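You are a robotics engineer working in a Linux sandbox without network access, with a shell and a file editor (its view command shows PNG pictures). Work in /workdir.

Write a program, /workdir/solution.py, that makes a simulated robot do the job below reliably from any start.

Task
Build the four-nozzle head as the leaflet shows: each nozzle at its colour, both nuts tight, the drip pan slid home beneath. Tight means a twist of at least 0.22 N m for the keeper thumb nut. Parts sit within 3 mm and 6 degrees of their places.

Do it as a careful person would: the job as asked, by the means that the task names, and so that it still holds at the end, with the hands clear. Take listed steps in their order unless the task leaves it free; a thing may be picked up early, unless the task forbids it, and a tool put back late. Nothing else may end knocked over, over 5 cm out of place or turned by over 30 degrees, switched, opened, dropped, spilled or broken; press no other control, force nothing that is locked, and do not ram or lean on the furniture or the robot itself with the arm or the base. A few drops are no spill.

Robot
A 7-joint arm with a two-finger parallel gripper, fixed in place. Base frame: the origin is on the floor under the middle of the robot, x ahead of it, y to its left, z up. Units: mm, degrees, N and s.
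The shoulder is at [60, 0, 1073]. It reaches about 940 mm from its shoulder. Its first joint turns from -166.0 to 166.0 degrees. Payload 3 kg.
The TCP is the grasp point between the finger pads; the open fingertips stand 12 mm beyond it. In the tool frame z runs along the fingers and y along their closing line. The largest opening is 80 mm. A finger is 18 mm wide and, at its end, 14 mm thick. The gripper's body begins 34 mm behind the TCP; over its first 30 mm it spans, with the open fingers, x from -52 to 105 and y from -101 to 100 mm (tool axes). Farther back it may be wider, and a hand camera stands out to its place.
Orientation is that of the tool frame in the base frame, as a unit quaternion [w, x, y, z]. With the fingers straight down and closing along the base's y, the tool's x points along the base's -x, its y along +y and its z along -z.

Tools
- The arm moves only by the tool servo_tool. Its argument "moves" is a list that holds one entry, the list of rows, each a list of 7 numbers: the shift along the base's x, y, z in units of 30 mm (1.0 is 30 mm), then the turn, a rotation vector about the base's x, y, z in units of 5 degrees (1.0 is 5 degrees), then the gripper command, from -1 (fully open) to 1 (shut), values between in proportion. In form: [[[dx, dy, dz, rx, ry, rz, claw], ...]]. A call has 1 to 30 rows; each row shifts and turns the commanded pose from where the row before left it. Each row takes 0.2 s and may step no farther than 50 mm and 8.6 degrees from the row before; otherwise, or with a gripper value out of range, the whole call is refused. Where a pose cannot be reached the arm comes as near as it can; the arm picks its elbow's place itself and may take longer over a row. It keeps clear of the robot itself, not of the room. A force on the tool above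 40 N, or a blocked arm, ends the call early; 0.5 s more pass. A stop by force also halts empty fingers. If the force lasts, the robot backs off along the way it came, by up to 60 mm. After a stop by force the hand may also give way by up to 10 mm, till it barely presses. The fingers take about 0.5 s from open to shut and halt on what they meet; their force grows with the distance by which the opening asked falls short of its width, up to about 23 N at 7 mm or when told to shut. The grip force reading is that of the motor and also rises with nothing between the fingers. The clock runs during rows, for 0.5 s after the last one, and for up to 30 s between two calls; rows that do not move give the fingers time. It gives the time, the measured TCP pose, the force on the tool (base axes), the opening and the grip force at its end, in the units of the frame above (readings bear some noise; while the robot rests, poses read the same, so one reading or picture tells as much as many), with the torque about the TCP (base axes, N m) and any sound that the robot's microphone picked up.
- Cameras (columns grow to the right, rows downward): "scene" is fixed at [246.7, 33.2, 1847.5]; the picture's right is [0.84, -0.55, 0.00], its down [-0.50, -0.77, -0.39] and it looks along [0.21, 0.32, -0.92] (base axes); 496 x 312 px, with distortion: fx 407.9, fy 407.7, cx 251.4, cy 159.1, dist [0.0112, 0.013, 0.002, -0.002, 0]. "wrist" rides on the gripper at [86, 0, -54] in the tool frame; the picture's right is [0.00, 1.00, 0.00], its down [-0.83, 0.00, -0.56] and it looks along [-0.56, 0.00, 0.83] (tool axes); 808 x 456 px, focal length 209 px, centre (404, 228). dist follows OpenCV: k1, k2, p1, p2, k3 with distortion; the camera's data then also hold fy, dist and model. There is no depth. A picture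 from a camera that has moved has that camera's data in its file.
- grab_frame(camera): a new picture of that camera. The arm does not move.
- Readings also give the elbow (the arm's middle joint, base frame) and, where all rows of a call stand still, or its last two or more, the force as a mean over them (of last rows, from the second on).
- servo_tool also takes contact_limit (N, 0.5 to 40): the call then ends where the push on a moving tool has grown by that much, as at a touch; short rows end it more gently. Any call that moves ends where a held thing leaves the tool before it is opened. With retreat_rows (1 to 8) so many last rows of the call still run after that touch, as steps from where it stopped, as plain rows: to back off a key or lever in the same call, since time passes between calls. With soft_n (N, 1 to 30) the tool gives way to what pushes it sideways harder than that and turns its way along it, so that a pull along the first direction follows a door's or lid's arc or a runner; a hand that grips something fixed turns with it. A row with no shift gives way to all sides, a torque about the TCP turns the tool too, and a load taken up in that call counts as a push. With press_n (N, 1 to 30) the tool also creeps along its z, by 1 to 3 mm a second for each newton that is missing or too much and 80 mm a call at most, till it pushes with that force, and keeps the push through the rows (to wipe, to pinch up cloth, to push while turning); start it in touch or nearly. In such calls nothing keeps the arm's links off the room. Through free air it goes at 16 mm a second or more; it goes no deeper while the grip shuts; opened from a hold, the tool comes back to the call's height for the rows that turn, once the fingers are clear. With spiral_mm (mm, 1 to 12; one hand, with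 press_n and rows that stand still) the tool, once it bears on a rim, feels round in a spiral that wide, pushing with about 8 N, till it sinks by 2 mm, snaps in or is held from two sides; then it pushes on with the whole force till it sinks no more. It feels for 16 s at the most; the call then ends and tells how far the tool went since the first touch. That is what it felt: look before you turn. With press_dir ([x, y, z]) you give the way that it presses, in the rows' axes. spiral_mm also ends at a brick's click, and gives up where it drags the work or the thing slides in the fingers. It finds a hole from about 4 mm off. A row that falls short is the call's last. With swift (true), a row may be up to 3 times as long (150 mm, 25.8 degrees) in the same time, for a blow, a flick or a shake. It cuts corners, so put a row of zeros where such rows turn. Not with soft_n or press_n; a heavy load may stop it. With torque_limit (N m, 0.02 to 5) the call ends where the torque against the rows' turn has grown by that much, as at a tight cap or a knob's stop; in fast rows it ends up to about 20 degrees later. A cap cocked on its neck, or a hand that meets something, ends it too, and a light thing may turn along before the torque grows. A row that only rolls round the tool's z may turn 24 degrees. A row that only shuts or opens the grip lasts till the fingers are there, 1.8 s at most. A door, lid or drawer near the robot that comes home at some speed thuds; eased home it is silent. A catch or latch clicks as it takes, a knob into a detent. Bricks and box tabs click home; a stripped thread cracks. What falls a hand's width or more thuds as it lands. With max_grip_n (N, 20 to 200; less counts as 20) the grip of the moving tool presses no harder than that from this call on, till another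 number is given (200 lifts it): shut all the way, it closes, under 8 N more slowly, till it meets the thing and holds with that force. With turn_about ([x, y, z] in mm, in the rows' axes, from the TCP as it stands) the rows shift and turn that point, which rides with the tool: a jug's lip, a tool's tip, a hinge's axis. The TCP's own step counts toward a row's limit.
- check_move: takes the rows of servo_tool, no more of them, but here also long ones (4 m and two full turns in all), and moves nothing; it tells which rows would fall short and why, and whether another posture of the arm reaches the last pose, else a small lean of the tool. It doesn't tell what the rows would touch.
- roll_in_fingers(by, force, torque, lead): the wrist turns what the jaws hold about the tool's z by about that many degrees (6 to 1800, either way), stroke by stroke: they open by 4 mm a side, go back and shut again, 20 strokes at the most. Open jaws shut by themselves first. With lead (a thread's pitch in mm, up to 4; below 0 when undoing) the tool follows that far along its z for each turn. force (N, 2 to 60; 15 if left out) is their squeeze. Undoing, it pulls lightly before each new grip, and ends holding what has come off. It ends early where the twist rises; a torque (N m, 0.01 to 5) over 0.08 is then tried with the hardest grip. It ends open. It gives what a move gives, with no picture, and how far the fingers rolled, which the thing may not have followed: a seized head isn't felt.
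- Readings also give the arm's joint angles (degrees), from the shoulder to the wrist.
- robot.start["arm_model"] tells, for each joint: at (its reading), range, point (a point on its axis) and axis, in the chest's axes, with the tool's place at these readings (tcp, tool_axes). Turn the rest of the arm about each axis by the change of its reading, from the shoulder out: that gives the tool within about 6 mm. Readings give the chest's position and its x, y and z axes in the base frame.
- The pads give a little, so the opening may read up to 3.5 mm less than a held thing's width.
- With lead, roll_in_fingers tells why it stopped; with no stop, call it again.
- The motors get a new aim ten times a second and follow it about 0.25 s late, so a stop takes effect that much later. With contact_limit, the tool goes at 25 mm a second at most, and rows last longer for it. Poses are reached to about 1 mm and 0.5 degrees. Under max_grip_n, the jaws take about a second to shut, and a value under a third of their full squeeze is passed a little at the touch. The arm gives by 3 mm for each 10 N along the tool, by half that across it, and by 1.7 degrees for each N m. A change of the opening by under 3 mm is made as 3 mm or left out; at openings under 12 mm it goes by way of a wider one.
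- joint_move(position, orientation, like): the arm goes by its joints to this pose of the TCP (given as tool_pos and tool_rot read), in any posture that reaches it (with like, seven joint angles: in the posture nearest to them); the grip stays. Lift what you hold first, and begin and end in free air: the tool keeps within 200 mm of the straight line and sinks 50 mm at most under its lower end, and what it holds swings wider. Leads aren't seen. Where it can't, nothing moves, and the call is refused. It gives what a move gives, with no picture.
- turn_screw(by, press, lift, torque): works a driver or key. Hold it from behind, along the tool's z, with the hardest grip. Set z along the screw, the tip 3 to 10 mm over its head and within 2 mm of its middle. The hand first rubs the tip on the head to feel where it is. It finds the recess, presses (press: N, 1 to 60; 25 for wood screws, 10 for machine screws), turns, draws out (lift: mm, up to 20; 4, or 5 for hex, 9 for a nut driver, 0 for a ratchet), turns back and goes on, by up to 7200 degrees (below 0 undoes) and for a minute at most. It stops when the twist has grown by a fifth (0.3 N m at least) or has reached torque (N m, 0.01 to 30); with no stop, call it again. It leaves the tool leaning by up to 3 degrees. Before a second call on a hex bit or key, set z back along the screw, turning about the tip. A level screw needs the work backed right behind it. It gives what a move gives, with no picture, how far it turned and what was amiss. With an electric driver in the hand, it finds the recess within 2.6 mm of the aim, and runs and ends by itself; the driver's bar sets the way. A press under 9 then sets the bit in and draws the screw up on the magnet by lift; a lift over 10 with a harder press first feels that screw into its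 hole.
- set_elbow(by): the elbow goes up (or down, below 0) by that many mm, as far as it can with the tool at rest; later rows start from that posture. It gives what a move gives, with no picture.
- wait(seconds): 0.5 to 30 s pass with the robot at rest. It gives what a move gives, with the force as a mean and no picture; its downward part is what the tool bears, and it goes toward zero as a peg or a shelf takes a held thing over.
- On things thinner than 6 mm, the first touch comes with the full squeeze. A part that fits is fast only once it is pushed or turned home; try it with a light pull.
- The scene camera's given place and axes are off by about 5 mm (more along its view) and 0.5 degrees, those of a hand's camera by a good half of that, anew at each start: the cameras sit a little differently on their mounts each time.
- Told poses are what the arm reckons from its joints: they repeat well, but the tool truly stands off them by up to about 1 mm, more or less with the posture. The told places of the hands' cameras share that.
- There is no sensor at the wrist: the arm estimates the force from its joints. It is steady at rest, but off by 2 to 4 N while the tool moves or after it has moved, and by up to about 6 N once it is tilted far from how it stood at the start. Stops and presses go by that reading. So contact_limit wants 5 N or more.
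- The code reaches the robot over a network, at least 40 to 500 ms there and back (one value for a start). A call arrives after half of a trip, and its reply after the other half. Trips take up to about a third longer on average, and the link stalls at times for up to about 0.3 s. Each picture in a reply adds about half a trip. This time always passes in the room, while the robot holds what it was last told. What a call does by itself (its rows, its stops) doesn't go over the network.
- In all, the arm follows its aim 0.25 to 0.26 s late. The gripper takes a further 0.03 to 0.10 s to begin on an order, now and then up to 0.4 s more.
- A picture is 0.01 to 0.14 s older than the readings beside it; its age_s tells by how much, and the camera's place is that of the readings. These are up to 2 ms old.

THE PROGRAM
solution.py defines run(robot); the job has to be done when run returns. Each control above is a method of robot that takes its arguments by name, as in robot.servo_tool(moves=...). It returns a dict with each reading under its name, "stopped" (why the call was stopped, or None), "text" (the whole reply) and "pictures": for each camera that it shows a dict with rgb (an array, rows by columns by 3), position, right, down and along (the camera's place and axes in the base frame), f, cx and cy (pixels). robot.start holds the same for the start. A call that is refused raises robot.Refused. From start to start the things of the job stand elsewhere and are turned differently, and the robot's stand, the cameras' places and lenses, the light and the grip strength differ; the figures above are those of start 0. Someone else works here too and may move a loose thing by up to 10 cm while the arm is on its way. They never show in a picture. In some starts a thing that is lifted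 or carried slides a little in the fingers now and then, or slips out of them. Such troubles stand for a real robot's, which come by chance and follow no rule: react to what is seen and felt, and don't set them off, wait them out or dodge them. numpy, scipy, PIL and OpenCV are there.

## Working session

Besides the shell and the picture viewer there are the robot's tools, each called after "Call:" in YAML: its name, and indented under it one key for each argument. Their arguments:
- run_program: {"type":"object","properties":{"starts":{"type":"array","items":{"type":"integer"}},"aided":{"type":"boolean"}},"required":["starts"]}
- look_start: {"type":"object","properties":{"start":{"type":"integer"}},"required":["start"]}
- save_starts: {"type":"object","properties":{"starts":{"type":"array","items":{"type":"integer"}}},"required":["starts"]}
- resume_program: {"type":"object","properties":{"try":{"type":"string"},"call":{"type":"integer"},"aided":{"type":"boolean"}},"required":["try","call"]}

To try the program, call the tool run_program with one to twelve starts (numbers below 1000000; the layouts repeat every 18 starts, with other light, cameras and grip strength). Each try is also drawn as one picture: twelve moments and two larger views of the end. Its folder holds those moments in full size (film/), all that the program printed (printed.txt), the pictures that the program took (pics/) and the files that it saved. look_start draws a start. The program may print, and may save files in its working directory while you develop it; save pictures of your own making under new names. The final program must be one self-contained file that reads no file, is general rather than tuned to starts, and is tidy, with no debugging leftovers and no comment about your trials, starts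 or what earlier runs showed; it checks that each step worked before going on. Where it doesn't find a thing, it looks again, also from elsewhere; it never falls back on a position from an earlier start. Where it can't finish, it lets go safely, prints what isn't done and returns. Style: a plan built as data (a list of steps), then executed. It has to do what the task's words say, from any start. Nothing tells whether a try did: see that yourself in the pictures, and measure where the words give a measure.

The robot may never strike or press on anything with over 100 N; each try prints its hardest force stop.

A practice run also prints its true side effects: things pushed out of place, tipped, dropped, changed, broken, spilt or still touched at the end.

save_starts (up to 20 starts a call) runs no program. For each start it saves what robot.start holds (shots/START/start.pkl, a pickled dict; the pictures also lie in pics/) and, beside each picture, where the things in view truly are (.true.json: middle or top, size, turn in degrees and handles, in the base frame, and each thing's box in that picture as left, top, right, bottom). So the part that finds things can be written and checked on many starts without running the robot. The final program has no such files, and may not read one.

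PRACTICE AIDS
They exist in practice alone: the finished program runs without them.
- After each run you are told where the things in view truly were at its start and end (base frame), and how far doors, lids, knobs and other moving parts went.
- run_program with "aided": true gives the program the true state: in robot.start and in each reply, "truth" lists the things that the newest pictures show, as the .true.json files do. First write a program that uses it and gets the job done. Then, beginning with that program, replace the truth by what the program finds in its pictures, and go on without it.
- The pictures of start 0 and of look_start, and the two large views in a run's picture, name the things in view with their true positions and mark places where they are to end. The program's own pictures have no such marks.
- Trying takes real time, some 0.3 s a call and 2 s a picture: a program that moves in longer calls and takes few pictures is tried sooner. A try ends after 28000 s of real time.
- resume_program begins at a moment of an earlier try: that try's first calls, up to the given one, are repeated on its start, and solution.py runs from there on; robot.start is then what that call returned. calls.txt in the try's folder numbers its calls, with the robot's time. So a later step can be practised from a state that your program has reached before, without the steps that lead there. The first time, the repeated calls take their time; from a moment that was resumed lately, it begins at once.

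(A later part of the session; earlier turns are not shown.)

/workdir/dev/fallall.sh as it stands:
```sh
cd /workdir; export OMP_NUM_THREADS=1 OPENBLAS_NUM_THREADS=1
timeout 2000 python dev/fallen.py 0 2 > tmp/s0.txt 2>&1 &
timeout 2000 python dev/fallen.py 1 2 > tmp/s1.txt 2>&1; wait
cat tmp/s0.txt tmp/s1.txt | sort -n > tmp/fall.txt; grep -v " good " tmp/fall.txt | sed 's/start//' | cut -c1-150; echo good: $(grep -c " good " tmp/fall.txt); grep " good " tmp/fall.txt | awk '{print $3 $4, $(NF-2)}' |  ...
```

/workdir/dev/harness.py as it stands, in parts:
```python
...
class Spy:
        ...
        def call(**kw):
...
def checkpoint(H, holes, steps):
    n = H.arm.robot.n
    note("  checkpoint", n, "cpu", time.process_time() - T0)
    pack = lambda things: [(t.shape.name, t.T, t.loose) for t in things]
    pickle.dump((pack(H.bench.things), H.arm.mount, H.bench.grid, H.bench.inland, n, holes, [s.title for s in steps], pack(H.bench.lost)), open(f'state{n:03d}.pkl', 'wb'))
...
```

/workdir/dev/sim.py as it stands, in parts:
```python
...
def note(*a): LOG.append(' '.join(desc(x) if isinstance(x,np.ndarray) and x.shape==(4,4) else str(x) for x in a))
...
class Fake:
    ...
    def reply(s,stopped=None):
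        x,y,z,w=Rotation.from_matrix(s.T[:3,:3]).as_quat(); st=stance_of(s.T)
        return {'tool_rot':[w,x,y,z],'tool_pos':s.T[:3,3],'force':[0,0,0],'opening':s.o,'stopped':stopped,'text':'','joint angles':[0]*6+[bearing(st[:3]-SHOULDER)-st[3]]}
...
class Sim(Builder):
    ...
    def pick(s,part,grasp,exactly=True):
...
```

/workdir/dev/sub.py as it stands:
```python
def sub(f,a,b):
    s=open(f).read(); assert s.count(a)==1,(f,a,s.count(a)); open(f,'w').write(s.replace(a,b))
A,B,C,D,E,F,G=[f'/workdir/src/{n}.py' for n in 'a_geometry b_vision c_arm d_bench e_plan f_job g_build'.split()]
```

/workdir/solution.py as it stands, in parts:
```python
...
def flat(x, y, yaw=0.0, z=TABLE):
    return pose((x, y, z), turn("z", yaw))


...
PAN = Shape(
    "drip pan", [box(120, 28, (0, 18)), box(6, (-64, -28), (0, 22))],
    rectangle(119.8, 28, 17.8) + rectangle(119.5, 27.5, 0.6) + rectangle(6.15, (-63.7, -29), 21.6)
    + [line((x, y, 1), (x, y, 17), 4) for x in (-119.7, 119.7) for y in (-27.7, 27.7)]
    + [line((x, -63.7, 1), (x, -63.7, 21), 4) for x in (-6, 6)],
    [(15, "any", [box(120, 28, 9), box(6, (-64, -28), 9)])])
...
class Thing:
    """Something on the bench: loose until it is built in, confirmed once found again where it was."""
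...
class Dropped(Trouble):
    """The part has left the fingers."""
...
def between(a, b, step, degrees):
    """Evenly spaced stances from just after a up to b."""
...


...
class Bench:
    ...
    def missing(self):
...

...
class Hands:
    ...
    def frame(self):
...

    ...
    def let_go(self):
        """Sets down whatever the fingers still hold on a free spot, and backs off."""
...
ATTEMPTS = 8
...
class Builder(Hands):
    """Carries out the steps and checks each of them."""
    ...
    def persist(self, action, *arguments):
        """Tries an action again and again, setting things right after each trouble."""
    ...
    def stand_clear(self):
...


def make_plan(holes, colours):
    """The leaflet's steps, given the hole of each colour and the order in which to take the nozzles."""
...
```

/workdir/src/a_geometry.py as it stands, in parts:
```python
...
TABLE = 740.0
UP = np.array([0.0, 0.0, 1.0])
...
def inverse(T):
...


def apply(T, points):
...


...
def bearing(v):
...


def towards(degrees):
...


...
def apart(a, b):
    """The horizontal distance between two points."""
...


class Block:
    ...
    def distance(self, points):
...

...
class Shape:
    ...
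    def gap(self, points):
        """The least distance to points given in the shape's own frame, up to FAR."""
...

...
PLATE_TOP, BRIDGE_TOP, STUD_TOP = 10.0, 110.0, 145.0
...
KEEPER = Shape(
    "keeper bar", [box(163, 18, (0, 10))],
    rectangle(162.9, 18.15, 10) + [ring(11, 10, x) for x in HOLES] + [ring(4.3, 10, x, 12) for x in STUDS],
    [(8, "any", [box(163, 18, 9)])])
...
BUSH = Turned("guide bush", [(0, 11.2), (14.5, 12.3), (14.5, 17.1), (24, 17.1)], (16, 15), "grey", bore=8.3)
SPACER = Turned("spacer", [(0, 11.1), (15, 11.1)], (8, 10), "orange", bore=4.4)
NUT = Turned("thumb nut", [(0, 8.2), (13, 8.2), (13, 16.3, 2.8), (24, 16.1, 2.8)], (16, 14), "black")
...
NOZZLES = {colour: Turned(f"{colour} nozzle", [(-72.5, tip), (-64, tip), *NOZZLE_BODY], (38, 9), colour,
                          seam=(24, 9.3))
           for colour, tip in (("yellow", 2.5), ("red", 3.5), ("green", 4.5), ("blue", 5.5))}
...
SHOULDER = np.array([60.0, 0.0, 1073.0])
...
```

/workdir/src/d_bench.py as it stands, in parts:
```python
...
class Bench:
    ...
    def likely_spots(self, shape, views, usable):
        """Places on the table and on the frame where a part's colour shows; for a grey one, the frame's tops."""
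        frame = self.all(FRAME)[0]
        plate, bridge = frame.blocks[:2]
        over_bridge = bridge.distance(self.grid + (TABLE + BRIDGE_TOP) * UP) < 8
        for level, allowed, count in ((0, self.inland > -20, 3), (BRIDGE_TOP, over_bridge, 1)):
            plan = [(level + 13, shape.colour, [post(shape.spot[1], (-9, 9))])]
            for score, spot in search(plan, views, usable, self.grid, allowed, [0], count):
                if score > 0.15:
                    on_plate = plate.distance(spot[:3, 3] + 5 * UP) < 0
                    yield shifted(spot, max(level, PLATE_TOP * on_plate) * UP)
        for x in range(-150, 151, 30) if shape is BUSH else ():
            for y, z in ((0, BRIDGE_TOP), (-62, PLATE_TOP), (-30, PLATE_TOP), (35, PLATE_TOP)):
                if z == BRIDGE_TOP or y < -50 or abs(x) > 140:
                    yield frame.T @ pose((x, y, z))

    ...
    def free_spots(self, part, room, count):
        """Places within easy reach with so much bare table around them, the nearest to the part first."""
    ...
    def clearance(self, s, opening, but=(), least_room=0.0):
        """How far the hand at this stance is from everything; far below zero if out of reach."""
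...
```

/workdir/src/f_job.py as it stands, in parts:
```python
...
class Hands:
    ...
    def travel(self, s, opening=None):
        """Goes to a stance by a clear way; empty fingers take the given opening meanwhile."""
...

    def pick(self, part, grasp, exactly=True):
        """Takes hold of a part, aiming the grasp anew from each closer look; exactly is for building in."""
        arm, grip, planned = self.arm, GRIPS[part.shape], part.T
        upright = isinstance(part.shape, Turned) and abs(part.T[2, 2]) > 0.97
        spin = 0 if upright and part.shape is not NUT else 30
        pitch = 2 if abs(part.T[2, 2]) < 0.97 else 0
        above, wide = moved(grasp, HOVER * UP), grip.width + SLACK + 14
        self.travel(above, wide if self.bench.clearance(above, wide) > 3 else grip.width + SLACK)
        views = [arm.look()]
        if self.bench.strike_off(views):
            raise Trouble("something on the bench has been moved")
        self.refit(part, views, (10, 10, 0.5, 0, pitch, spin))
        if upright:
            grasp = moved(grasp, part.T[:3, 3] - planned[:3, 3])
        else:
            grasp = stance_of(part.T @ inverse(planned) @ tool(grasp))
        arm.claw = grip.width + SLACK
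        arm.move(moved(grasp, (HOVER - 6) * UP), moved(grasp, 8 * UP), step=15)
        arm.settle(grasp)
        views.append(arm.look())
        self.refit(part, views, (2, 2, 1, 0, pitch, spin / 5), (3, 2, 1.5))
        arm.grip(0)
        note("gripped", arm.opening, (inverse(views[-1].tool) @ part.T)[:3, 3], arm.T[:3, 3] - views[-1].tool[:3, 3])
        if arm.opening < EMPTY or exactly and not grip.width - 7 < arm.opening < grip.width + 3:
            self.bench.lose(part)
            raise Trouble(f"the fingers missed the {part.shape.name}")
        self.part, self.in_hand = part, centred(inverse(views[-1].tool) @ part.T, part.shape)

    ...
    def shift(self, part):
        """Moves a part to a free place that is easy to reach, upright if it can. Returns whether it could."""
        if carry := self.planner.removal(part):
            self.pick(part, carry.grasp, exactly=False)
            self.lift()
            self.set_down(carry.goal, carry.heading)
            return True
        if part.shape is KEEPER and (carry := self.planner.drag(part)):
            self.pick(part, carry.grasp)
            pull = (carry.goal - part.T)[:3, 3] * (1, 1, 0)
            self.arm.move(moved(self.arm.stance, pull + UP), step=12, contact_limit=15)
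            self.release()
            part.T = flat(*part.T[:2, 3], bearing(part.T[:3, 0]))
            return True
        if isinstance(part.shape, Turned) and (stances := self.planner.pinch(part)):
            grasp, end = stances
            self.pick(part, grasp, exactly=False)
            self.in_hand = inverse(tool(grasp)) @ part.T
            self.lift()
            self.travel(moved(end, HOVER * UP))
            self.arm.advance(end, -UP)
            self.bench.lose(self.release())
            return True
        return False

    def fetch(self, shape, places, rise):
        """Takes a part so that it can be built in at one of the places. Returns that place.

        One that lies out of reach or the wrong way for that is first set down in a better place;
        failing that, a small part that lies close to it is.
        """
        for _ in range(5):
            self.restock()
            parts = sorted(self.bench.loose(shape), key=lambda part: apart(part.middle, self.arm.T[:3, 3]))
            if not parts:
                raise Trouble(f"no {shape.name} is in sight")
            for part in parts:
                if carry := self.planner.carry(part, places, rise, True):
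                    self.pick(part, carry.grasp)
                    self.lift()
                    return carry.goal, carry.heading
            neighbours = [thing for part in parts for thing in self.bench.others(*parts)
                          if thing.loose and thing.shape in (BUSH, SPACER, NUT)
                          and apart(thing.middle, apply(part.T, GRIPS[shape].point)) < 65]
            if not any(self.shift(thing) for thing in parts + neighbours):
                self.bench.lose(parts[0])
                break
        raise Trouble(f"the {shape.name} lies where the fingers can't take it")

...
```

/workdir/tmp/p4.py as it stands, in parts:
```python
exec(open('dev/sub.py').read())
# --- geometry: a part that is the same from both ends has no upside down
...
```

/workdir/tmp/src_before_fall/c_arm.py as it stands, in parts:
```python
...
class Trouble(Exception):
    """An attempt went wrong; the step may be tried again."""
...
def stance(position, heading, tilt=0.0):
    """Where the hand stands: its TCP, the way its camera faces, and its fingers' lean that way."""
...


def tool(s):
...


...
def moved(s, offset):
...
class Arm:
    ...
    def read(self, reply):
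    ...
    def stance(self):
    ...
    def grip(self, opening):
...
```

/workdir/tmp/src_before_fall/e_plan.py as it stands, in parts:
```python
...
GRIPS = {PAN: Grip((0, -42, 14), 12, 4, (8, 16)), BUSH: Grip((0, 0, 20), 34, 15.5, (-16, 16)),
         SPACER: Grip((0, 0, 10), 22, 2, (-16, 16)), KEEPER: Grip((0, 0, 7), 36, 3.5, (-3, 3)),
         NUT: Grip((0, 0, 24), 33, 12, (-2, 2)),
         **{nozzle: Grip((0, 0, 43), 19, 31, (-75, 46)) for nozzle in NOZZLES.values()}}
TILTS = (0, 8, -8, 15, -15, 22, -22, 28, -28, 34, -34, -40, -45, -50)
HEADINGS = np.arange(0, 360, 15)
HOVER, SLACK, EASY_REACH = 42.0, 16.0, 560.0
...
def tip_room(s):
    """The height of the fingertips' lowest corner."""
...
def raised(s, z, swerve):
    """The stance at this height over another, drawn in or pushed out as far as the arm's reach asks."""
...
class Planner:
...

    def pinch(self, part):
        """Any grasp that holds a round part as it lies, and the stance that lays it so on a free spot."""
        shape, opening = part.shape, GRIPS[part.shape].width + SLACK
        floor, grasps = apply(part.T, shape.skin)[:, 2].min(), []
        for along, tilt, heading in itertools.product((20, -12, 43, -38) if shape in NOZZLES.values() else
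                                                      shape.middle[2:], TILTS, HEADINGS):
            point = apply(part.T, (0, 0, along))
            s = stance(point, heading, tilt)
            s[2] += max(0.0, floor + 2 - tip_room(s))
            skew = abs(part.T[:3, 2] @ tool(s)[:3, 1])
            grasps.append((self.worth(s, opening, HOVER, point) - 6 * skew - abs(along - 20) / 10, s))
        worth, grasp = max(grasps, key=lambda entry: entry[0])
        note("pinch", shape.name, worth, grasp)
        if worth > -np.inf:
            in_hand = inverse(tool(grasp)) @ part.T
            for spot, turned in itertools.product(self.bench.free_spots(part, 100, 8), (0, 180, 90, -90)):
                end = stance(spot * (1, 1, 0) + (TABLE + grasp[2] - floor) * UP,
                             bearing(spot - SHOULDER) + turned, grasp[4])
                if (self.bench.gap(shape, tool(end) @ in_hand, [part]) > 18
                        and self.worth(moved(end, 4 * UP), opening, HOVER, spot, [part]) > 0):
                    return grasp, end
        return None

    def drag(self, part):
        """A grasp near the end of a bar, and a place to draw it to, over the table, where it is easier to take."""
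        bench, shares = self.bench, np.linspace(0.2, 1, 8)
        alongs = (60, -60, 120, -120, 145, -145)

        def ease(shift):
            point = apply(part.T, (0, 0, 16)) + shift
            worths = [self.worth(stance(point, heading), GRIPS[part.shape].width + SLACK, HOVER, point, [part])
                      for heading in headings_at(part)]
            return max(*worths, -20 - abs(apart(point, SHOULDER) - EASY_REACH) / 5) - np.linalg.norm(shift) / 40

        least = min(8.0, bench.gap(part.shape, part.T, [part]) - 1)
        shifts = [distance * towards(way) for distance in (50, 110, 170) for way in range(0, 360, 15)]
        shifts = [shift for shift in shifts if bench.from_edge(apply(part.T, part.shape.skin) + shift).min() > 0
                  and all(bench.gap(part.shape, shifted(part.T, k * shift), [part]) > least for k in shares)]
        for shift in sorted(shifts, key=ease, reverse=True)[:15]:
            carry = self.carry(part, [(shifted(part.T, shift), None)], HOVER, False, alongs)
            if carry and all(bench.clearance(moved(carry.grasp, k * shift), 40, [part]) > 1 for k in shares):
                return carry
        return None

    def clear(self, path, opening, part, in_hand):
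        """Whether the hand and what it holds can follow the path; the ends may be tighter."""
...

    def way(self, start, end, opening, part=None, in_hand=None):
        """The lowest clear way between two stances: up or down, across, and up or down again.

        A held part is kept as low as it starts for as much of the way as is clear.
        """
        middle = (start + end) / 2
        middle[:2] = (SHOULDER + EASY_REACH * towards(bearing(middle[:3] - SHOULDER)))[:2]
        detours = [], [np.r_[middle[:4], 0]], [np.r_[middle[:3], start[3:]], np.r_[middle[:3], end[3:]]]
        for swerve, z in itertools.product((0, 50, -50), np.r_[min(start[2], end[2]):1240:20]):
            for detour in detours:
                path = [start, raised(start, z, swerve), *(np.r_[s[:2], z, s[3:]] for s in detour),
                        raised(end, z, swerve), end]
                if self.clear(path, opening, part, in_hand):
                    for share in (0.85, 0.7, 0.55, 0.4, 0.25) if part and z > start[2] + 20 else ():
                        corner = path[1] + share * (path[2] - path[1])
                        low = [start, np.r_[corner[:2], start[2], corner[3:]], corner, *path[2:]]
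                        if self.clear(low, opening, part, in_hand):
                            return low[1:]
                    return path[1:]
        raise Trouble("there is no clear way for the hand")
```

View /workdir/tmp/a.png

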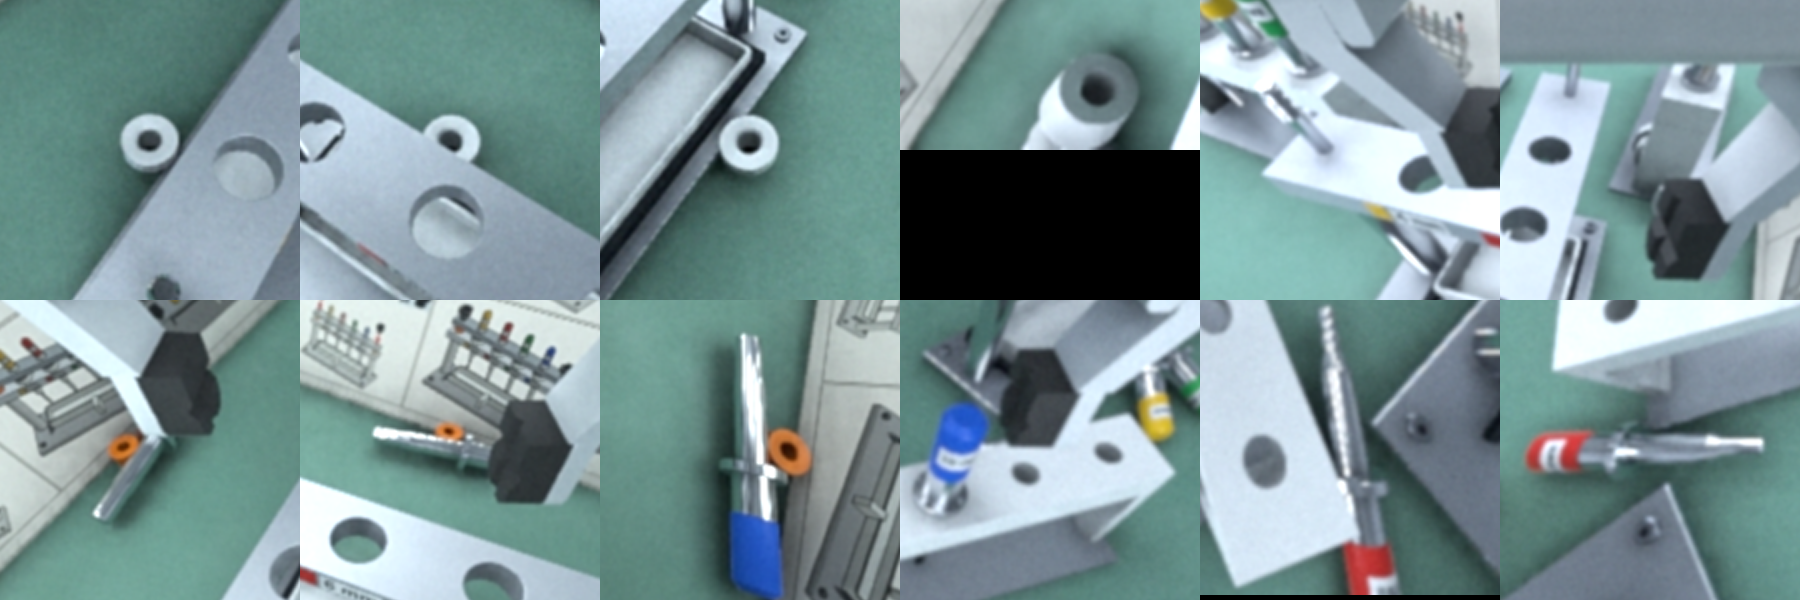

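```bash
cd /workdir && python - <<'E'
exec(open('dev/sub.py').read())
sub(D,'((0, self.inland > -20, 3), (BRIDGE_TOP, over_bridge, 1))','((0, self.inland > -8, 8), (BRIDGE_TOP, over_bridge, 2))')
E
sh dev/fallall.sh | head -24 | grep -v "none None"; cat dev/drops.py dev/dropall.sh dev/sim.py
```

```text
5 0 yellow nozzle r0 WRONG 83mm 7deg ([-102, 492, 17], 95) z0/s0.51/n71/o0.93/c0.81 cpu 4
11 0 spacer r1 MISS ([-105, 9, 120], 0) z0/s0.91/n152/o1.00/c0.91 cpu 2
31 3 guide bush r0 MISS ([23, 8, 29], 68) cpu 21
32 3 guide bush r1 MISS ([23, 8, 29], 68) z0/s0.81/n137/o1.00/c0.90 cpu 26
38 3 blue nozzle r0 MISS ([-18, 183, 14], 90) cpu 20
40 3 spacer r0 MISS ([-106, -45, 18], 0) cpu 1
46 5 guide bush r0 MISS ([-250, 67, 21], 90) cpu 21
47 5 guide bush r1 MISS ([-250, 67, 21], 90) cpu 15
52 5 blue nozzle r0 WRONG 2mm 6deg ([-214, 111, 14], 90) z0/s0.63/n174/o0.99/c0.89 cpu 4
55 5 keeper bar r0 WRONG 999mm 0deg None cpu 1
56 5 thumb nut r0 WRONG 999mm 0deg None z0/s0.99/n170/o0.82/c0.92 cpu 3
57 5 thumb nut r0 WRONG 999mm 0deg None z0/s0.86/n166/o0.83/c0.92 cpu 3
69 7 red nozzle r1 MISS ([-166, -97, 16], 95) cpu 19
71 7 spacer r1 MISS ([-73, -11, 119], 0) z0/s0.92/n122/o1.00/c0.89 cpu 2
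good: 54
rednozzle z0/s0.52/n412/o0.83/c0.87 rednozzle z0/s0.53/n583/o0.88/c0.84 greennozzle z0/s0.54/n529/o0.90/c0.78 greennozzle z0/s0.56/n507/o0.88/c0.76 greennozzle z0/s0.57/n373/o0.85/c0.75 yellownozzle z0/s0.59/n603/o0.96/c0.84 rednozzle z0/s0.59/n609/o0.89/c0.83 rednozzle z0/s0.60/n610/o0.96/c0.90 greennozzle z0/s0.60/n620/o0.83/c0.86 bluenozzle z0/s0.61/n617/o0.95/c0.89 greennozzle z0/s0.62/n619/o0.92/c0.87 yellownozzle z0/s0.63/n316/o0.89/c0.86 rednozzle z0/s0.63/n469/o0.90/c0.90 guidebush z110/s0.64/n168/o1.00/c0.78 rednozzle z0/s0.64/n539/o0.87/c0.87 yellownozzle z0/s0.65/n437/o0.95/c0.88 bluenozzle z0/s0.66/n362/o0.87/c0.86 guidebush z0/s0.69/n194/o0.94/c0.91 yellownozzle z0/s0.69/n434/o0.90/c0.92 spacerr0 z110/s0.70/n202/o1.00/c0.93 thumbnut z0/s0.70/n213/o0.84/c0.90 thumbnut z0/s0.71/n106/o0.89/c0.87 guidebush z0/s0.71/n194/o0.63/c0.90 guidebush z0/s0.71/n200/o0.94/c0.89 
# offline: parts dropped at random along their way, on states of real runs
import sys
sys.argv,ARGS=['x'],sys.argv
__name__='lib'
exec(open('/workdir/dev/sim.py').read())
STATES=sorted(glob.glob('/workdir/runs/02[23]_*/state*.pkl'))
def pk(s,part,grasp,exactly=True):
    s.picks+=1; s.arm.robot.width=0
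    grip=lambda o: Arm.grip(s.arm,o)
    def g(o): s.arm.robot.width=GRIPS[part.shape].width; grip(o)
    s.arm.grip=g; Builder.pick(s,part,grasp,exactly)
    def h(o): s.arm.robot.width=0; grip(o)
    s.arm.grip=h
Sim.pick=pk
def case(seed):
    rng=np.random.default_rng(seed)
    while True:
        f=STATES[rng.integers(len(STATES))]
        th,mount,grid,inland,n,holes,titles,lost=pickle.load(open(f,'rb'))
        names={s.name:s for s in STOCK}; b=Bench(); b.grid,b.inland=grid,inland
        b.things=[Thing(names[k],T,l) for k,T,l in th]
        step={s.title:s for s in make_plan(holes,list(holes))}[titles[0]]
        if not isinstance(step.shape,Turned) or not b.loose(step.shape) or lost: continue
        parts=b.loose(step.shape); part=parts[0]
        b.things=[t for t in b.things if t is part or t not in parts]
        seat=(b.all(FRAME)[0].T@step.seat)[:3,3]
        p=part.middle+(seat-part.middle)*rng.uniform(0,1)**2
        lean=rng.choice([l for l in step.shape.leans() if l!=82]); yaw=rng.uniform(0,360)
        way=towards(rng.uniform(0,360)); far=rng.exponential(100); last=None
        for d in np.r_[0:far:3,far]:
            q=p+d*way
            lv=b.level_at(q)
            T=flat(*q[:2],yaw,lv+0.2)@step.shape.resting(lean)
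            if b.gap(step.shape,T,[part])>0.05: last=T
            elif last is not None: break
        if last is None or b.from_edge(last[:3,3])<-40: continue
        part.T=last
        return b,rng,step,part
def try_case(seed,verbose=False):
    b,rng,step,part=case(seed); H=Sim(b,rng,0); LOG.clear(); t0=time.process_time(); T0=part.T.copy()
    global print; keep=print; print=lambda *a:None; out='ok'
    global ATTEMPTS; ATTEMPTS=1
    try: H.persist(H.carry_out,step)
    except Trouble as t: out=f'FAIL {t}'
    print=keep
    mid=apply(T0,part.shape.middle); near=min(b.others(*b.all(part.shape)),key=lambda t:t.shape.gap(apply(inverse(t.T)@T0,part.shape.skin)))
    g=near.shape.gap(apply(inverse(near.T)@T0,part.shape.skin))
    print(seed,out,'|',part.shape.name,'lean %.0f r %.0f'%(angle(T0[:3,2],UP),apart(mid,SHOULDER)),'near',(near.shape.name,round(g),apply(inverse(near.T),mid).round()) if g<30 else '-','pinch' if any(l.startswith('pinch') for l in LOG) else '','picks',H.picks,'cpu %.0f'%(time.process_time()-t0),flush=True)
    if verbose: print('\n'.join(l for l in LOG if not l.startswith(('refit','gripped','near','short','seated'))))
    return H
if len(ARGS)>2:
    for seed in range(int(ARGS[1]),int(ARGS[2])): H=try_case(seed,int(ARGS[2])-int(ARGS[1])==1)
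cd /workdir; h=$(($2/2)); export OMP_NUM_THREADS=1 OPENBLAS_NUM_THREADS=1
timeout 560 python dev/drops.py $1 $(($1+h)) > tmp/s0.txt 2>&1 &
timeout 560 python dev/drops.py $(($1+h)) $(($1+$2)) > tmp/s1.txt 2>&1; wait
cat tmp/s0.txt tmp/s1.txt | grep -v " ok |" | sed "s/lies where the fingers can't take it/nograsp/; s/array//; s/np.float64//; s/  */ /g" | cut -c1-150; echo ok: $(cat tmp/s0.txt tmp/s1.txt | grep -c " ok |") by pinch: $(cat tmp/s0.txt tmp/s1.txt | grep " ok |" | grep -c pinch); cat tmp/s0.txt tmp/s1.txt | awk '{if($NF>m)m=$NF; t+=$NF} END{print "n",NR,"cpu max",m,"mean",t/NR}'
# offline planner test: perfect sensing, kinematics only
import sys,time,glob,pickle,types
exec(open('/workdir/dev/t1.py').read())
LOG=[]
def note(*a): LOG.append(' '.join(desc(x) if isinstance(x,np.ndarray) and x.shape==(4,4) else str(x) for x in a))
def checkpoint(*a): pass
OBS=[]
for d in sorted(glob.glob('/workdir/runs/02[01]_*')):
    b,m=state(d.split('/')[-1]); iF=inverse(b.all(FRAME)[0].T)
    OBS.append([(t.shape,iF@t.T) for t in b.things])
def layout(seed):
    rng=np.random.default_rng(abs(seed))
    if seed<0: return state(sorted(glob.glob('/workdir/runs/02[01]_*'))[-seed-1].split('/')[-1])[0],rng
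    while True:
        az=rng.uniform(-40,60); F=flat(*around(rng.uniform(445,670),az,0)[:2],az-90+rng.uniform(-15,10))
        b=Bench(); b.things=[Thing(FRAME,F,False)]
        b.grid=grid_about(F[:3,3],780); l=apply(inverse(F),b.grid); front=rng.uniform(235,290)
        b.inland=np.minimum(np.minimum(600-abs(l[...,0]),l[...,1]+front),560-l[...,1]).astype(np.float32)
        def put(shape,pool,jit,yaw,gap,rmax):
            for _ in range(60):
                c=[T for o in OBS for s,T in o if s in pool]; T=c[rng.integers(len(c))]
                T=F@flat(*(T[:2,3]+rng.uniform(-jit,jit,2)),bearing(T[:3,0])+rng.uniform(-yaw,yaw),0)
                T[2,3]=TABLE
                if b.gap(shape,T)>gap and b.from_edge(apply(T,shape.skin)).min()>5 and 275<apart(apply(T,shape.middle),SHOULDER)<rmax-(70 if rmax<900 and abs((inverse(F)@T)[0,3])<230 else 0) and (shape is LEAFLET or b.gap(shape,T,b.others(*b.all(LEAFLET)))>29):
                    b.things.append(Thing(shape,T,shape is not LEAFLET)); return True
        if not (put(LEAFLET,[LEAFLET],15,5,29,2000) and put(CADDY,[CADDY],35,12,15,825) and put(PAN,[PAN],35,10,12,860) and put(KEEPER,[KEEPER],35,10,22,880)): continue
        C=b.all(CADDY)[0].T
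        for n,x in zip(NOZZLES.values(),rng.permutation(SLOTS)): b.things.append(Thing(n,C@pose((x,0,CADDY_TOP))))
        if all(put(s,[BUSH,SPACER,NUT],35,180,18,875) for s in [BUSH]*4+[SPACER]*2+[NUT]*2): return b,rng
class Fake:
    Refused=KeyError
    def __init__(s): s.T=tool(stance(np.array([126,373,1100.]),0)); s.o=80.; s.rows=0; s.start=s.reply(); s.H=None
    def reply(s,stopped=None):
        x,y,z,w=Rotation.from_matrix(s.T[:3,:3]).as_quat(); st=stance_of(s.T)
        return {'tool_rot':[w,x,y,z],'tool_pos':s.T[:3,3],'force':[0,0,0],'opening':s.o,'stopped':stopped,'text':'','joint angles':[0]*6+[bearing(st[:3]-SHOULDER)-st[3]]}
    def servo_tool(s,moves,**k):
        for r in moves[0]:
            s.T=pose(s.T[:3,3]+30*np.array(r[:3]),Rotation.from_rotvec(5*np.array(r[3:6]),degrees=True).as_matrix()@s.T[:3,:3]); s.rows+=1
            s.o=max((1-r[6])*40,s.width)
        return s.reply()
    width=0
    def roll_in_fingers(s,**k): s.T=shifted(s.T,-8*UP); s.o=51; s.width=0; return s.reply('torque asked for')
def fit(shape,T,*a,**k): return Fit(T,1.0,100)
class Sim(Builder):
    def __init__(s,b,rng,nudge):
        super().__init__(Fake()); s.bench=b; s.planner=Planner(b); s.rng=rng; s.nudge=nudge; s.shifts=0; s.picks=0
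        s.arm.look=lambda: types.SimpleNamespace(tool=s.arm.T)
        s.arm.advance=lambda t,way: (s.arm.move(t),0.0)[1]
        b.strike_off=lambda *a: False
    def restock(s):
        for t in s.bench.lost:
            if isinstance(t.shape,Turned):
                lean=min(t.shape.leans(),key=lambda l:abs(l-angle(t.T[:3,2],UP))); spot=apply(t.T,(0,0,t.shape.spot[0]))
                if t.T[2,3]<TABLE+40: t.T=flat(*spot[:2],bearing(t.T[:3,2]))@t.shape.resting(lean)
            s.bench.things.append(t)
        s.bench.lost=[]
    def pick(s,part,grasp,exactly=True):
        if s.rng.random()<s.nudge and part.shape is not CADDY and part.T[2,3]<TABLE+30:
            for _ in range(30):
                T=shifted(part.T,s.rng.uniform(30,100)*towards(s.rng.uniform(0,360)))
                if s.bench.gap(part.shape,T,[part])>12 and s.bench.from_edge(apply(T,part.shape.skin)).min()>10 and apart(T[:3,3],SHOULDER)<880:
                    part.T=T; raise Trouble('nudged')
        s.picks+=1
        s.arm.robot.width=0
        grip=lambda o: Arm.grip(s.arm,o)
        def g(o): s.arm.robot.width=GRIPS[part.shape].width; grip(o)
        s.arm.grip=g; super().pick(part,grasp,exactly)
        def h(o): s.arm.robot.width=0; grip(o)
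        s.arm.grip=h
    def check_hold(s,view): s.part.T=view.tool@s.in_hand; return 0
    def look_at(s,step): return []
def one(seed,nudge=0.0,verbose=False):
    b,rng=layout(seed); H=Sim(b,rng,nudge); LOG.clear(); t0=time.process_time()
    holes=dict(zip(NOZZLES,HOLES)); reach={t.shape:apart(t.middle,SHOULDER) for t in b.things}
    steps=make_plan(holes,sorted(holes,key=lambda c:reach[NOZZLES[c]])); out='ok'
    global print; keep=print; print=lambda *a:None
    try:
        for step in steps: note('STEP',step.title); H.persist(H.carry_out,step)
        H.stand_clear()
    except Trouble as t: out=f'FAIL {step.title}: {t}'
    print=keep
    tr=[l for l in LOG if l.startswith('TROUBLE') and 'nudged' not in l]
    print(seed,out,'picks',H.picks,'troubles',len(tr),tr[:1] if out=='ok' else '','cpu %.0f'%(time.process_time()-t0),flush=True)
    if verbose: print('\n'.join(l for l in LOG if not l.startswith(('refit','gripped','near','short','seated'))))
    return H
def plan_view(H,name='a'):
    b=H.bench; iF=inverse(H.frame.T); im=np.full((760,1300,3),255,np.uint8)
    for t in b.things+b.lost:
        for h in t.shape.hulls(): cv2.polylines(im,[cv2.convexHull(np.int32(apply(iF@t.T,h)[:,:2]*(1,-1)+(650,420)))],True,(0,0,0) if t.loose else (255,0,0))
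    for r in (300,850): cv2.circle(im,tuple(np.int32(apply(iF,SHOULDER)[:2]*(1,-1)+(650,420)).tolist()),r,(0,200,0))
    cv2.imwrite(f'/workdir/tmp/{name}.png',im)
if __name__=='__main__':
    a,z=int(sys.argv[1]),int(sys.argv[2])
    for seed in range(a,z): H=one(seed,float(sys.argv[3]),z-a==1)
    if z-a==1: plan_view(H)
```

```bash
cd /workdir && sed -i 's/lv=b.level_at(q)/lv=TABLE+PLATE_TOP*(b.all(FRAME)[0].blocks[0].distance(np.r_[q[:2],TABLE+5])<0)/; s/if l!=82/if not 80<l<85/' dev/drops.py && sed -i 's/t.shape.hulls()/t.shape.hulls/' dev/sim.py && sh dev/dropall.sh 0 120
```

```text
10 FAIL the yellow nozzle nograsp | yellow nozzle lean 96 r 1021 near - pinch picks 0 cpu 1
11 FAIL the red nozzle nograsp | red nozzle lean 96 r 873 near ('caddy', 10, ([ 9., -60., 16.])) pinch picks 0 cpu 1
18 FAIL the red nozzle nograsp | red nozzle lean 96 r 728 near ('caddy', 1, ([-172., 29., 16.])) pinch picks 0 cpu 7
19 FAIL the blue nozzle nograsp | blue nozzle lean 96 r 575 near ('keeper bar', 1, ([-37., -36., 16.])) pinch picks 0 cpu 6
29 FAIL the blue nozzle nograsp | blue nozzle lean 96 r 564 near ('caddy', 1, ([-112., -54., 16.])) pinch picks 0 cpu 8
39 FAIL the spacer nograsp | spacer lean 90 r 437 near ('frame', 1, ([-45., -38., 22.])) pinch picks 0 cpu 3
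45 FAIL the yellow nozzle nograsp | yellow nozzle lean 96 r 543 near ('frame', 1, ([-221., -43., 15.])) pinch picks 0 cpu 7
59 FAIL the spacer nograsp | spacer lean 90 r 576 near ('frame', 1, ([ 19., -46., 22.])) pinch picks 0 cpu 4
62 FAIL the red nozzle nograsp | red nozzle lean 96 r 908 near ('caddy', 12, ([ 54., -93., 16.])) pinch picks 0 cpu 1
67 FAIL the thumb nut nograsp | thumb nut lean 180 r 835 near ('leaflet', 2, ([-43., -19., 12.])) pinch picks 0 cpu 3
83 FAIL the red nozzle nograsp | red nozzle lean 96 r 900 near - pinch picks 0 cpu 1
84 FAIL there is no clear way for the hand | spacer lean 90 r 551 near ('frame', 20, ([198., 11., 12.])) picks 1 cpu 4
87 FAIL the thumb nut nograsp | thumb nut lean 91 r 573 near ('frame', 1, ([181., -1., 17.])) pinch picks 0 cpu 3
99 FAIL the guide bush nograsp | guide bush lean 90 r 552 near ('frame', 1, ([166., 22., 28.])) pinch picks 0 cpu 2
105 FAIL the guide bush nograsp | guide bush lean 90 r 540 near ('frame', 1, ([ 39., -60., 28.])) pinch picks 0 cpu 2
109 FAIL the spacer nograsp | spacer lean 90 r 496 near ('frame', 0, ([-122., -49., 22.])) pinch picks 0 cpu 3
113 FAIL the green nozzle nograsp | green nozzle lean 96 r 683 near ('frame', 1, ([-176., 30., 17.])) pinch picks 0 cpu 7
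116 FAIL the red nozzle nograsp | red nozzle lean 96 r 653 near ('frame', 29, ([-250., -20., 17.])) pinch picks 0 cpu 5
ok: 102 by pinch: 18
n 120 cpu max 12 mean 3.09167
```

```bash
cd /workdir && python - <<'E'
exec(open('dev/sub.py').read())
s=open(E).read()
a=s.index('    def pinch('); b=s.index('    def drag(')
s=s[:a]+'''    def any_grasp(self, part, floor):
        """Some stance and opening at which the fingers get round a part as it lies, however tightly; or None."""
        shape, width = part.shape, GRIPS[part.shape].width
        alongs = (20, -12, 43, -38) if shape in NOZZLES.values() else shape.middle[2:]
        for slack, high, ahead in itertools.product((SLACK, 7), (False, True), (0, 6, -6)):
            grasps = []
            for along, tilt, heading in itertools.product(alongs, TILTS, HEADINGS):
                point = apply(part.T, (0, 0, along))
                s = stance(point + ahead * towards(heading), heading, tilt)
                s[2] += max(0.0, (point[2] - 4 if high else floor + 2) - tip_room(s))
                skew = abs(part.T[:3, 2] @ tool(s)[:3, 1])
                grasps.append((self.worth(s, width + slack, HOVER, point) - 6 * skew - abs(along - 20) / 10, s))
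            worth, grasp = max(grasps, key=lambda entry: entry[0])
            note("pinch", shape.name, slack, high, ahead, worth, grasp)
            if worth > -np.inf:
                return grasp, slack
        return None

    def pinch(self, part):
        """Any grasp of a round part, its slack, and the stance that lays the part as it lies on a free spot."""
        floor = apply(part.T, part.shape.skin)[:, 2].min()
        if found := self.any_grasp(part, floor):
            grasp, slack = found
            in_hand = inverse(tool(grasp)) @ part.T
            for spot, turned in itertools.product(self.bench.free_spots(part, 100, 8), (0, 180, 90, -90)):
                end = stance(spot * (1, 1, 0) + (TABLE + grasp[2] - floor) * UP,
                             bearing(spot - SHOULDER) + turned, grasp[4])
                if (self.bench.gap(part.shape, tool(end) @ in_hand, [part]) > 18
                        and self.worth(moved(end, 4 * UP), GRIPS[part.shape].width + SLACK, HOVER, spot, [part]) > 0):
                    return grasp, slack, end
        return None

'''+s[b:]
a=s.index('    def way(')
s=s[:a]+'''    def direct_way(self, start, end, opening, part, in_hand):
        """The lowest clear way between two stances: up or down, across, and up or down again; or None.

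        A held part is kept as low as it starts for as much of the way as is clear.
        """
        middle = (start + end) / 2
        middle[:2] = (SHOULDER + EASY_REACH * towards(bearing(middle[:3] - SHOULDER)))[:2]
        detours = [], [np.r_[middle[:4], 0]], [np.r_[middle[:3], start[3:]], np.r_[middle[:3], end[3:]]]
        for swerve, z in itertools.product((0, 50, -50), np.r_[min(start[2], end[2]):1240:20]):
            for detour in detours:
                path = [start, raised(start, z, swerve), *(np.r_[s[:2], z, s[3:]] for s in detour),
                        raised(end, z, swerve), end]
                if self.clear(path, opening, part, in_hand):
                    for share in (0.85, 0.7, 0.55, 0.4, 0.25) if part and z > start[2] + 20 else ():
                        corner = path[1] + share * (path[2] - path[1])
                        low = [start, np.r_[corner[:2], start[2], corner[3:]], corner, *path[2:]]
                        if self.clear(low, opening, part, in_hand):
                            return low[1:]
                    return path[1:]
        return None

    def way_out(self, s, *load):
        """The nearest stance beside this one from which the hand can rise with nothing over it."""
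        beside = (moved(s, distance * towards(way)) for distance in (0, 40, 90) for way in range(0, 360, 45))
        return next((t for t in beside if self.clear([s, t, raised(t, max(t[2], 1020), 0)], *load)), s)

    def way(self, start, end, opening, part=None, in_hand=None):
        """A clear way between two stances, with a step aside at its ends if need be."""
        load = opening, part, in_hand
        if path := self.direct_way(start, end, *load):
            return path
        first, last = self.way_out(start, *load), self.way_out(end, *load)
        if path := self.direct_way(first, last, *load):
            return [first, *path, end]
        raise Trouble("there is no clear way for the hand")


'''
open(E,'w').write(s)
sub(F,'''    def pick(self, part, grasp, exactly=True):''','''    def pick(self, part, grasp, exactly=True, slack=SLACK):''')
sub(F,'''grip.width + SLACK + 14
        self.travel(above, wide if self.bench.clearance(above, wide) > 3 else grip.width + SLACK)''','''grip.width + SLACK + 14
        self.travel(above, wide if self.bench.clearance(above, wide) > 3 else grip.width + slack)''')
sub(F,'''        arm.claw = grip.width + SLACK
''','''        arm.claw = grip.width + slack
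''')
sub(F,'''(stances := self.planner.pinch(part)):
            grasp, end = stances
            self.pick(part, grasp, exactly=False)
''','''(pinch := self.planner.pinch(part)):
            grasp, slack, end = pinch
            self.pick(part, grasp, exactly=False, slack=slack)
''')
sub(F,'''                          if thing.loose and thing.shape in (BUSH, SPACER, NUT)
                          and apart(thing.middle, apply(part.T, GRIPS[shape].point)) < 65]
''','''                          if thing.loose and thing.shape in (BUSH, SPACER, NUT, KEEPER)
                          and min(b.distance(apply(part.T, GRIPS[shape].point)) for b in thing.blocks) < 50]
''')
sub(F,'failing that, a small part that lies close to it is.','failing that, a part that lies close to it is.')
for f in ('dev/drops.py','dev/sim.py'):
    s=open(f).read().replace('grasp,exactly=True)','grasp,exactly=True,slack=16)').replace('grasp,exactly)','grasp,exactly,slack)'); open(f,'w').write(s)
E
tail -c 300 src/e_plan.py | cat -A | tail -5; sh dev/dropall.sh 0 120
```

```text
        if path := self.direct_way(first, last, *load):$
            return [first, *path, end]$
        raise Trouble("there is no clear way for the hand")$
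$
$
10 FAIL the yellow nozzle nograsp | yellow nozzle lean 96 r 1021 near - pinch picks 0 cpu 6
11 FAIL the red nozzle nograsp | red nozzle lean 96 r 873 near ('caddy', 10, ([ 9., -60., 16.])) pinch picks 0 cpu 8
29 FAIL the blue nozzle nograsp | blue nozzle lean 96 r 564 near ('caddy', 1, ([-112., -54., 16.])) pinch picks 1 cpu 166
39 FAIL the spacer nograsp | spacer lean 90 r 437 near ('frame', 1, ([-45., -38., 22.])) pinch picks 0 cpu 31
45 FAIL the yellow nozzle nograsp | yellow nozzle lean 96 r 543 near ('frame', 1, ([-221., -43., 15.])) pinch picks 0 cpu 78
59 FAIL the spacer nograsp | spacer lean 90 r 576 near ('frame', 1, ([ 19., -46., 22.])) pinch picks 0 cpu 32
62 FAIL the red nozzle nograsp | red nozzle lean 96 r 908 near ('caddy', 12, ([ 54., -93., 16.])) pinch picks 0 cpu 7
67 FAIL the thumb nut nograsp | thumb nut lean 180 r 835 near ('leaflet', 2, ([-43., -19., 12.])) pinch picks 0 cpu 10
113 FAIL the green nozzle nograsp | green nozzle lean 96 r 683 near ('frame', 1, ([-176., 30., 17.])) pinch picks 0 cpu 75
ok: 111 by pinch: 26
n 120 cpu max 166 mean 6.9
```

```bash
cd /workdir && cat > dev/inject2.py <<'E'

# ---------------- practice only: opens the fingers in mid-carry, then the normal plan recovers
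CHANCE = {"nozzle": 0.6, "other": 0.45}
def mishaps(robot):
    rng = np.random.default_rng(int(np.asarray(robot.start["pictures"]["wrist"]["rgb"]).sum()))
    H = Builder(Spy(robot)); arm = H.arm; armed = [False]; plain = H.travel
    def truth(shape):
        key = shape.name.split()[0] if shape in NOZZLES.values() else shape.name
        iF = inverse(H.frame.T)
        return [(apply(iF, t["centre"]).round().astype(int).tolist(), t.get("tilt"), round(apart(t["centre"], SHOULDER))) for t in arm.robot.truth or [] if key in t["name"]]
    def travel(s, opening=None):
        if not (H.part and armed[0]): return plain(s, opening)
        armed[0] = False; path = [arm.stance]
        for t in H.planner.way(arm.stance, s, arm.opening, H.part, H.in_hand): path += between(path[-1], t, 45, 7.5)
        k = int(rng.integers(0, max(1, min(len(path) - 4, 16))))
        rows, aim = [], arm.aim
        for i, t in enumerate(path[1:k + 4]):
            T = tool(t); spin = Rotation.from_matrix(T[:3, :3] @ aim[:3, :3].T).as_rotvec(degrees=True)
            rows.append([*((T[:3, 3] - aim[:3, 3]) / 30).tolist(), *(spin / 5).tolist(), 1 - (arm.opening + 14) / 40 if i >= k else 1]); aim = T
        arm.call("servo_tool", moves=[rows])
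        note("INJECT", H.part.shape.name, "at", apply(inverse(H.frame.T), arm.T[:3, 3]).round(), "row", k, "of", len(path))
        arm.grip(0)
        raise Dropped("test drop")
    H.travel = travel
    H.persist(H.survey); holes = H.persist(H.read_marks)
    reach = {thing.shape: apart(thing.middle, SHOULDER) for thing in H.bench.things}
    steps = make_plan(holes, sorted(holes, key=lambda colour: reach.get(NOZZLES[colour], np.inf)))
    global ATTEMPTS; ATTEMPTS = 5
    failed = []
    for i, step in enumerate(steps):
        if step.shape is None: H.persist(H.carry_out, step); continue
        x = step.seat[0, 3]
        if any(f.shape is not PAN and (f.seat[0, 3] == x and f.shape in (BUSH, SPACER) or f.shape is SPACER and step.shape in (KEEPER, NUT) or f.shape is KEEPER) for f in failed): continue
        note("STEP", step.title); checkpoint(H, holes, steps[i:])
        armed[0] = hit = rng.random() < CHANCE["nozzle" if step.shape in NOZZLES.values() else "other"]
        t0 = arm.reply["t"]
        try:
            H.persist(H.carry_out, step)
            if hit: note("RESULT ok", step.title, round(arm.reply["t"] - t0))
        except Trouble as t:
            note("RESULT FAIL", step.title, t, truth(step.shape)); failed.append(step)
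            try: H.let_go()
            except Trouble: return
            for thing in list(H.bench.lost):
                if thing.shape in H.bench.missing(): H.bench.things.append(Thing(thing.shape, flat(-900, 0), False))
            H.bench.lost = []
    H.stand_clear()
_p2 = print
def print(*a, **k):
    if "file" in k: _p2(*a, **k)
run = mishaps
E
cat > dev/res.sh <<'E'
# res.sh run: outcome of each injected drop
cd /workdir; for f in runs/$1_*/log.txt; do awk -v f=$(dirname $f | sed 's/.*start//') '/^STEP/{tr="";inj="";fl="";n=0} /^INJECT/{sub(/^INJECT /,""); inj=$0} /^fallen/&&fl==""{for(i=1;i<=NF;i++) if($i=="lean") fl="lean "$(i+1)} /^gripped/{n++} /^TROUBLE/&&!/test drop/{sub(/^TROUBLE /,""); tr=tr "; " substr($0,1,50)} /^RESULT/{sub(/^RESULT /,""); print f, $0, "|", fl, "picks", n, tr}' $f; done | sed 's/ in at its mark//; s/put the //; s/ on its stud//; s/seat guide //; s/screw thumb //; s/ tight//; s/lay the //; s/ bar over the nozzles//' | cut -c1-${2:-260}
E
cat src/*.py dev/harness.py dev/inject2.py > solution.py; python -m py_compile solution.py
```

```text
(no output)
```

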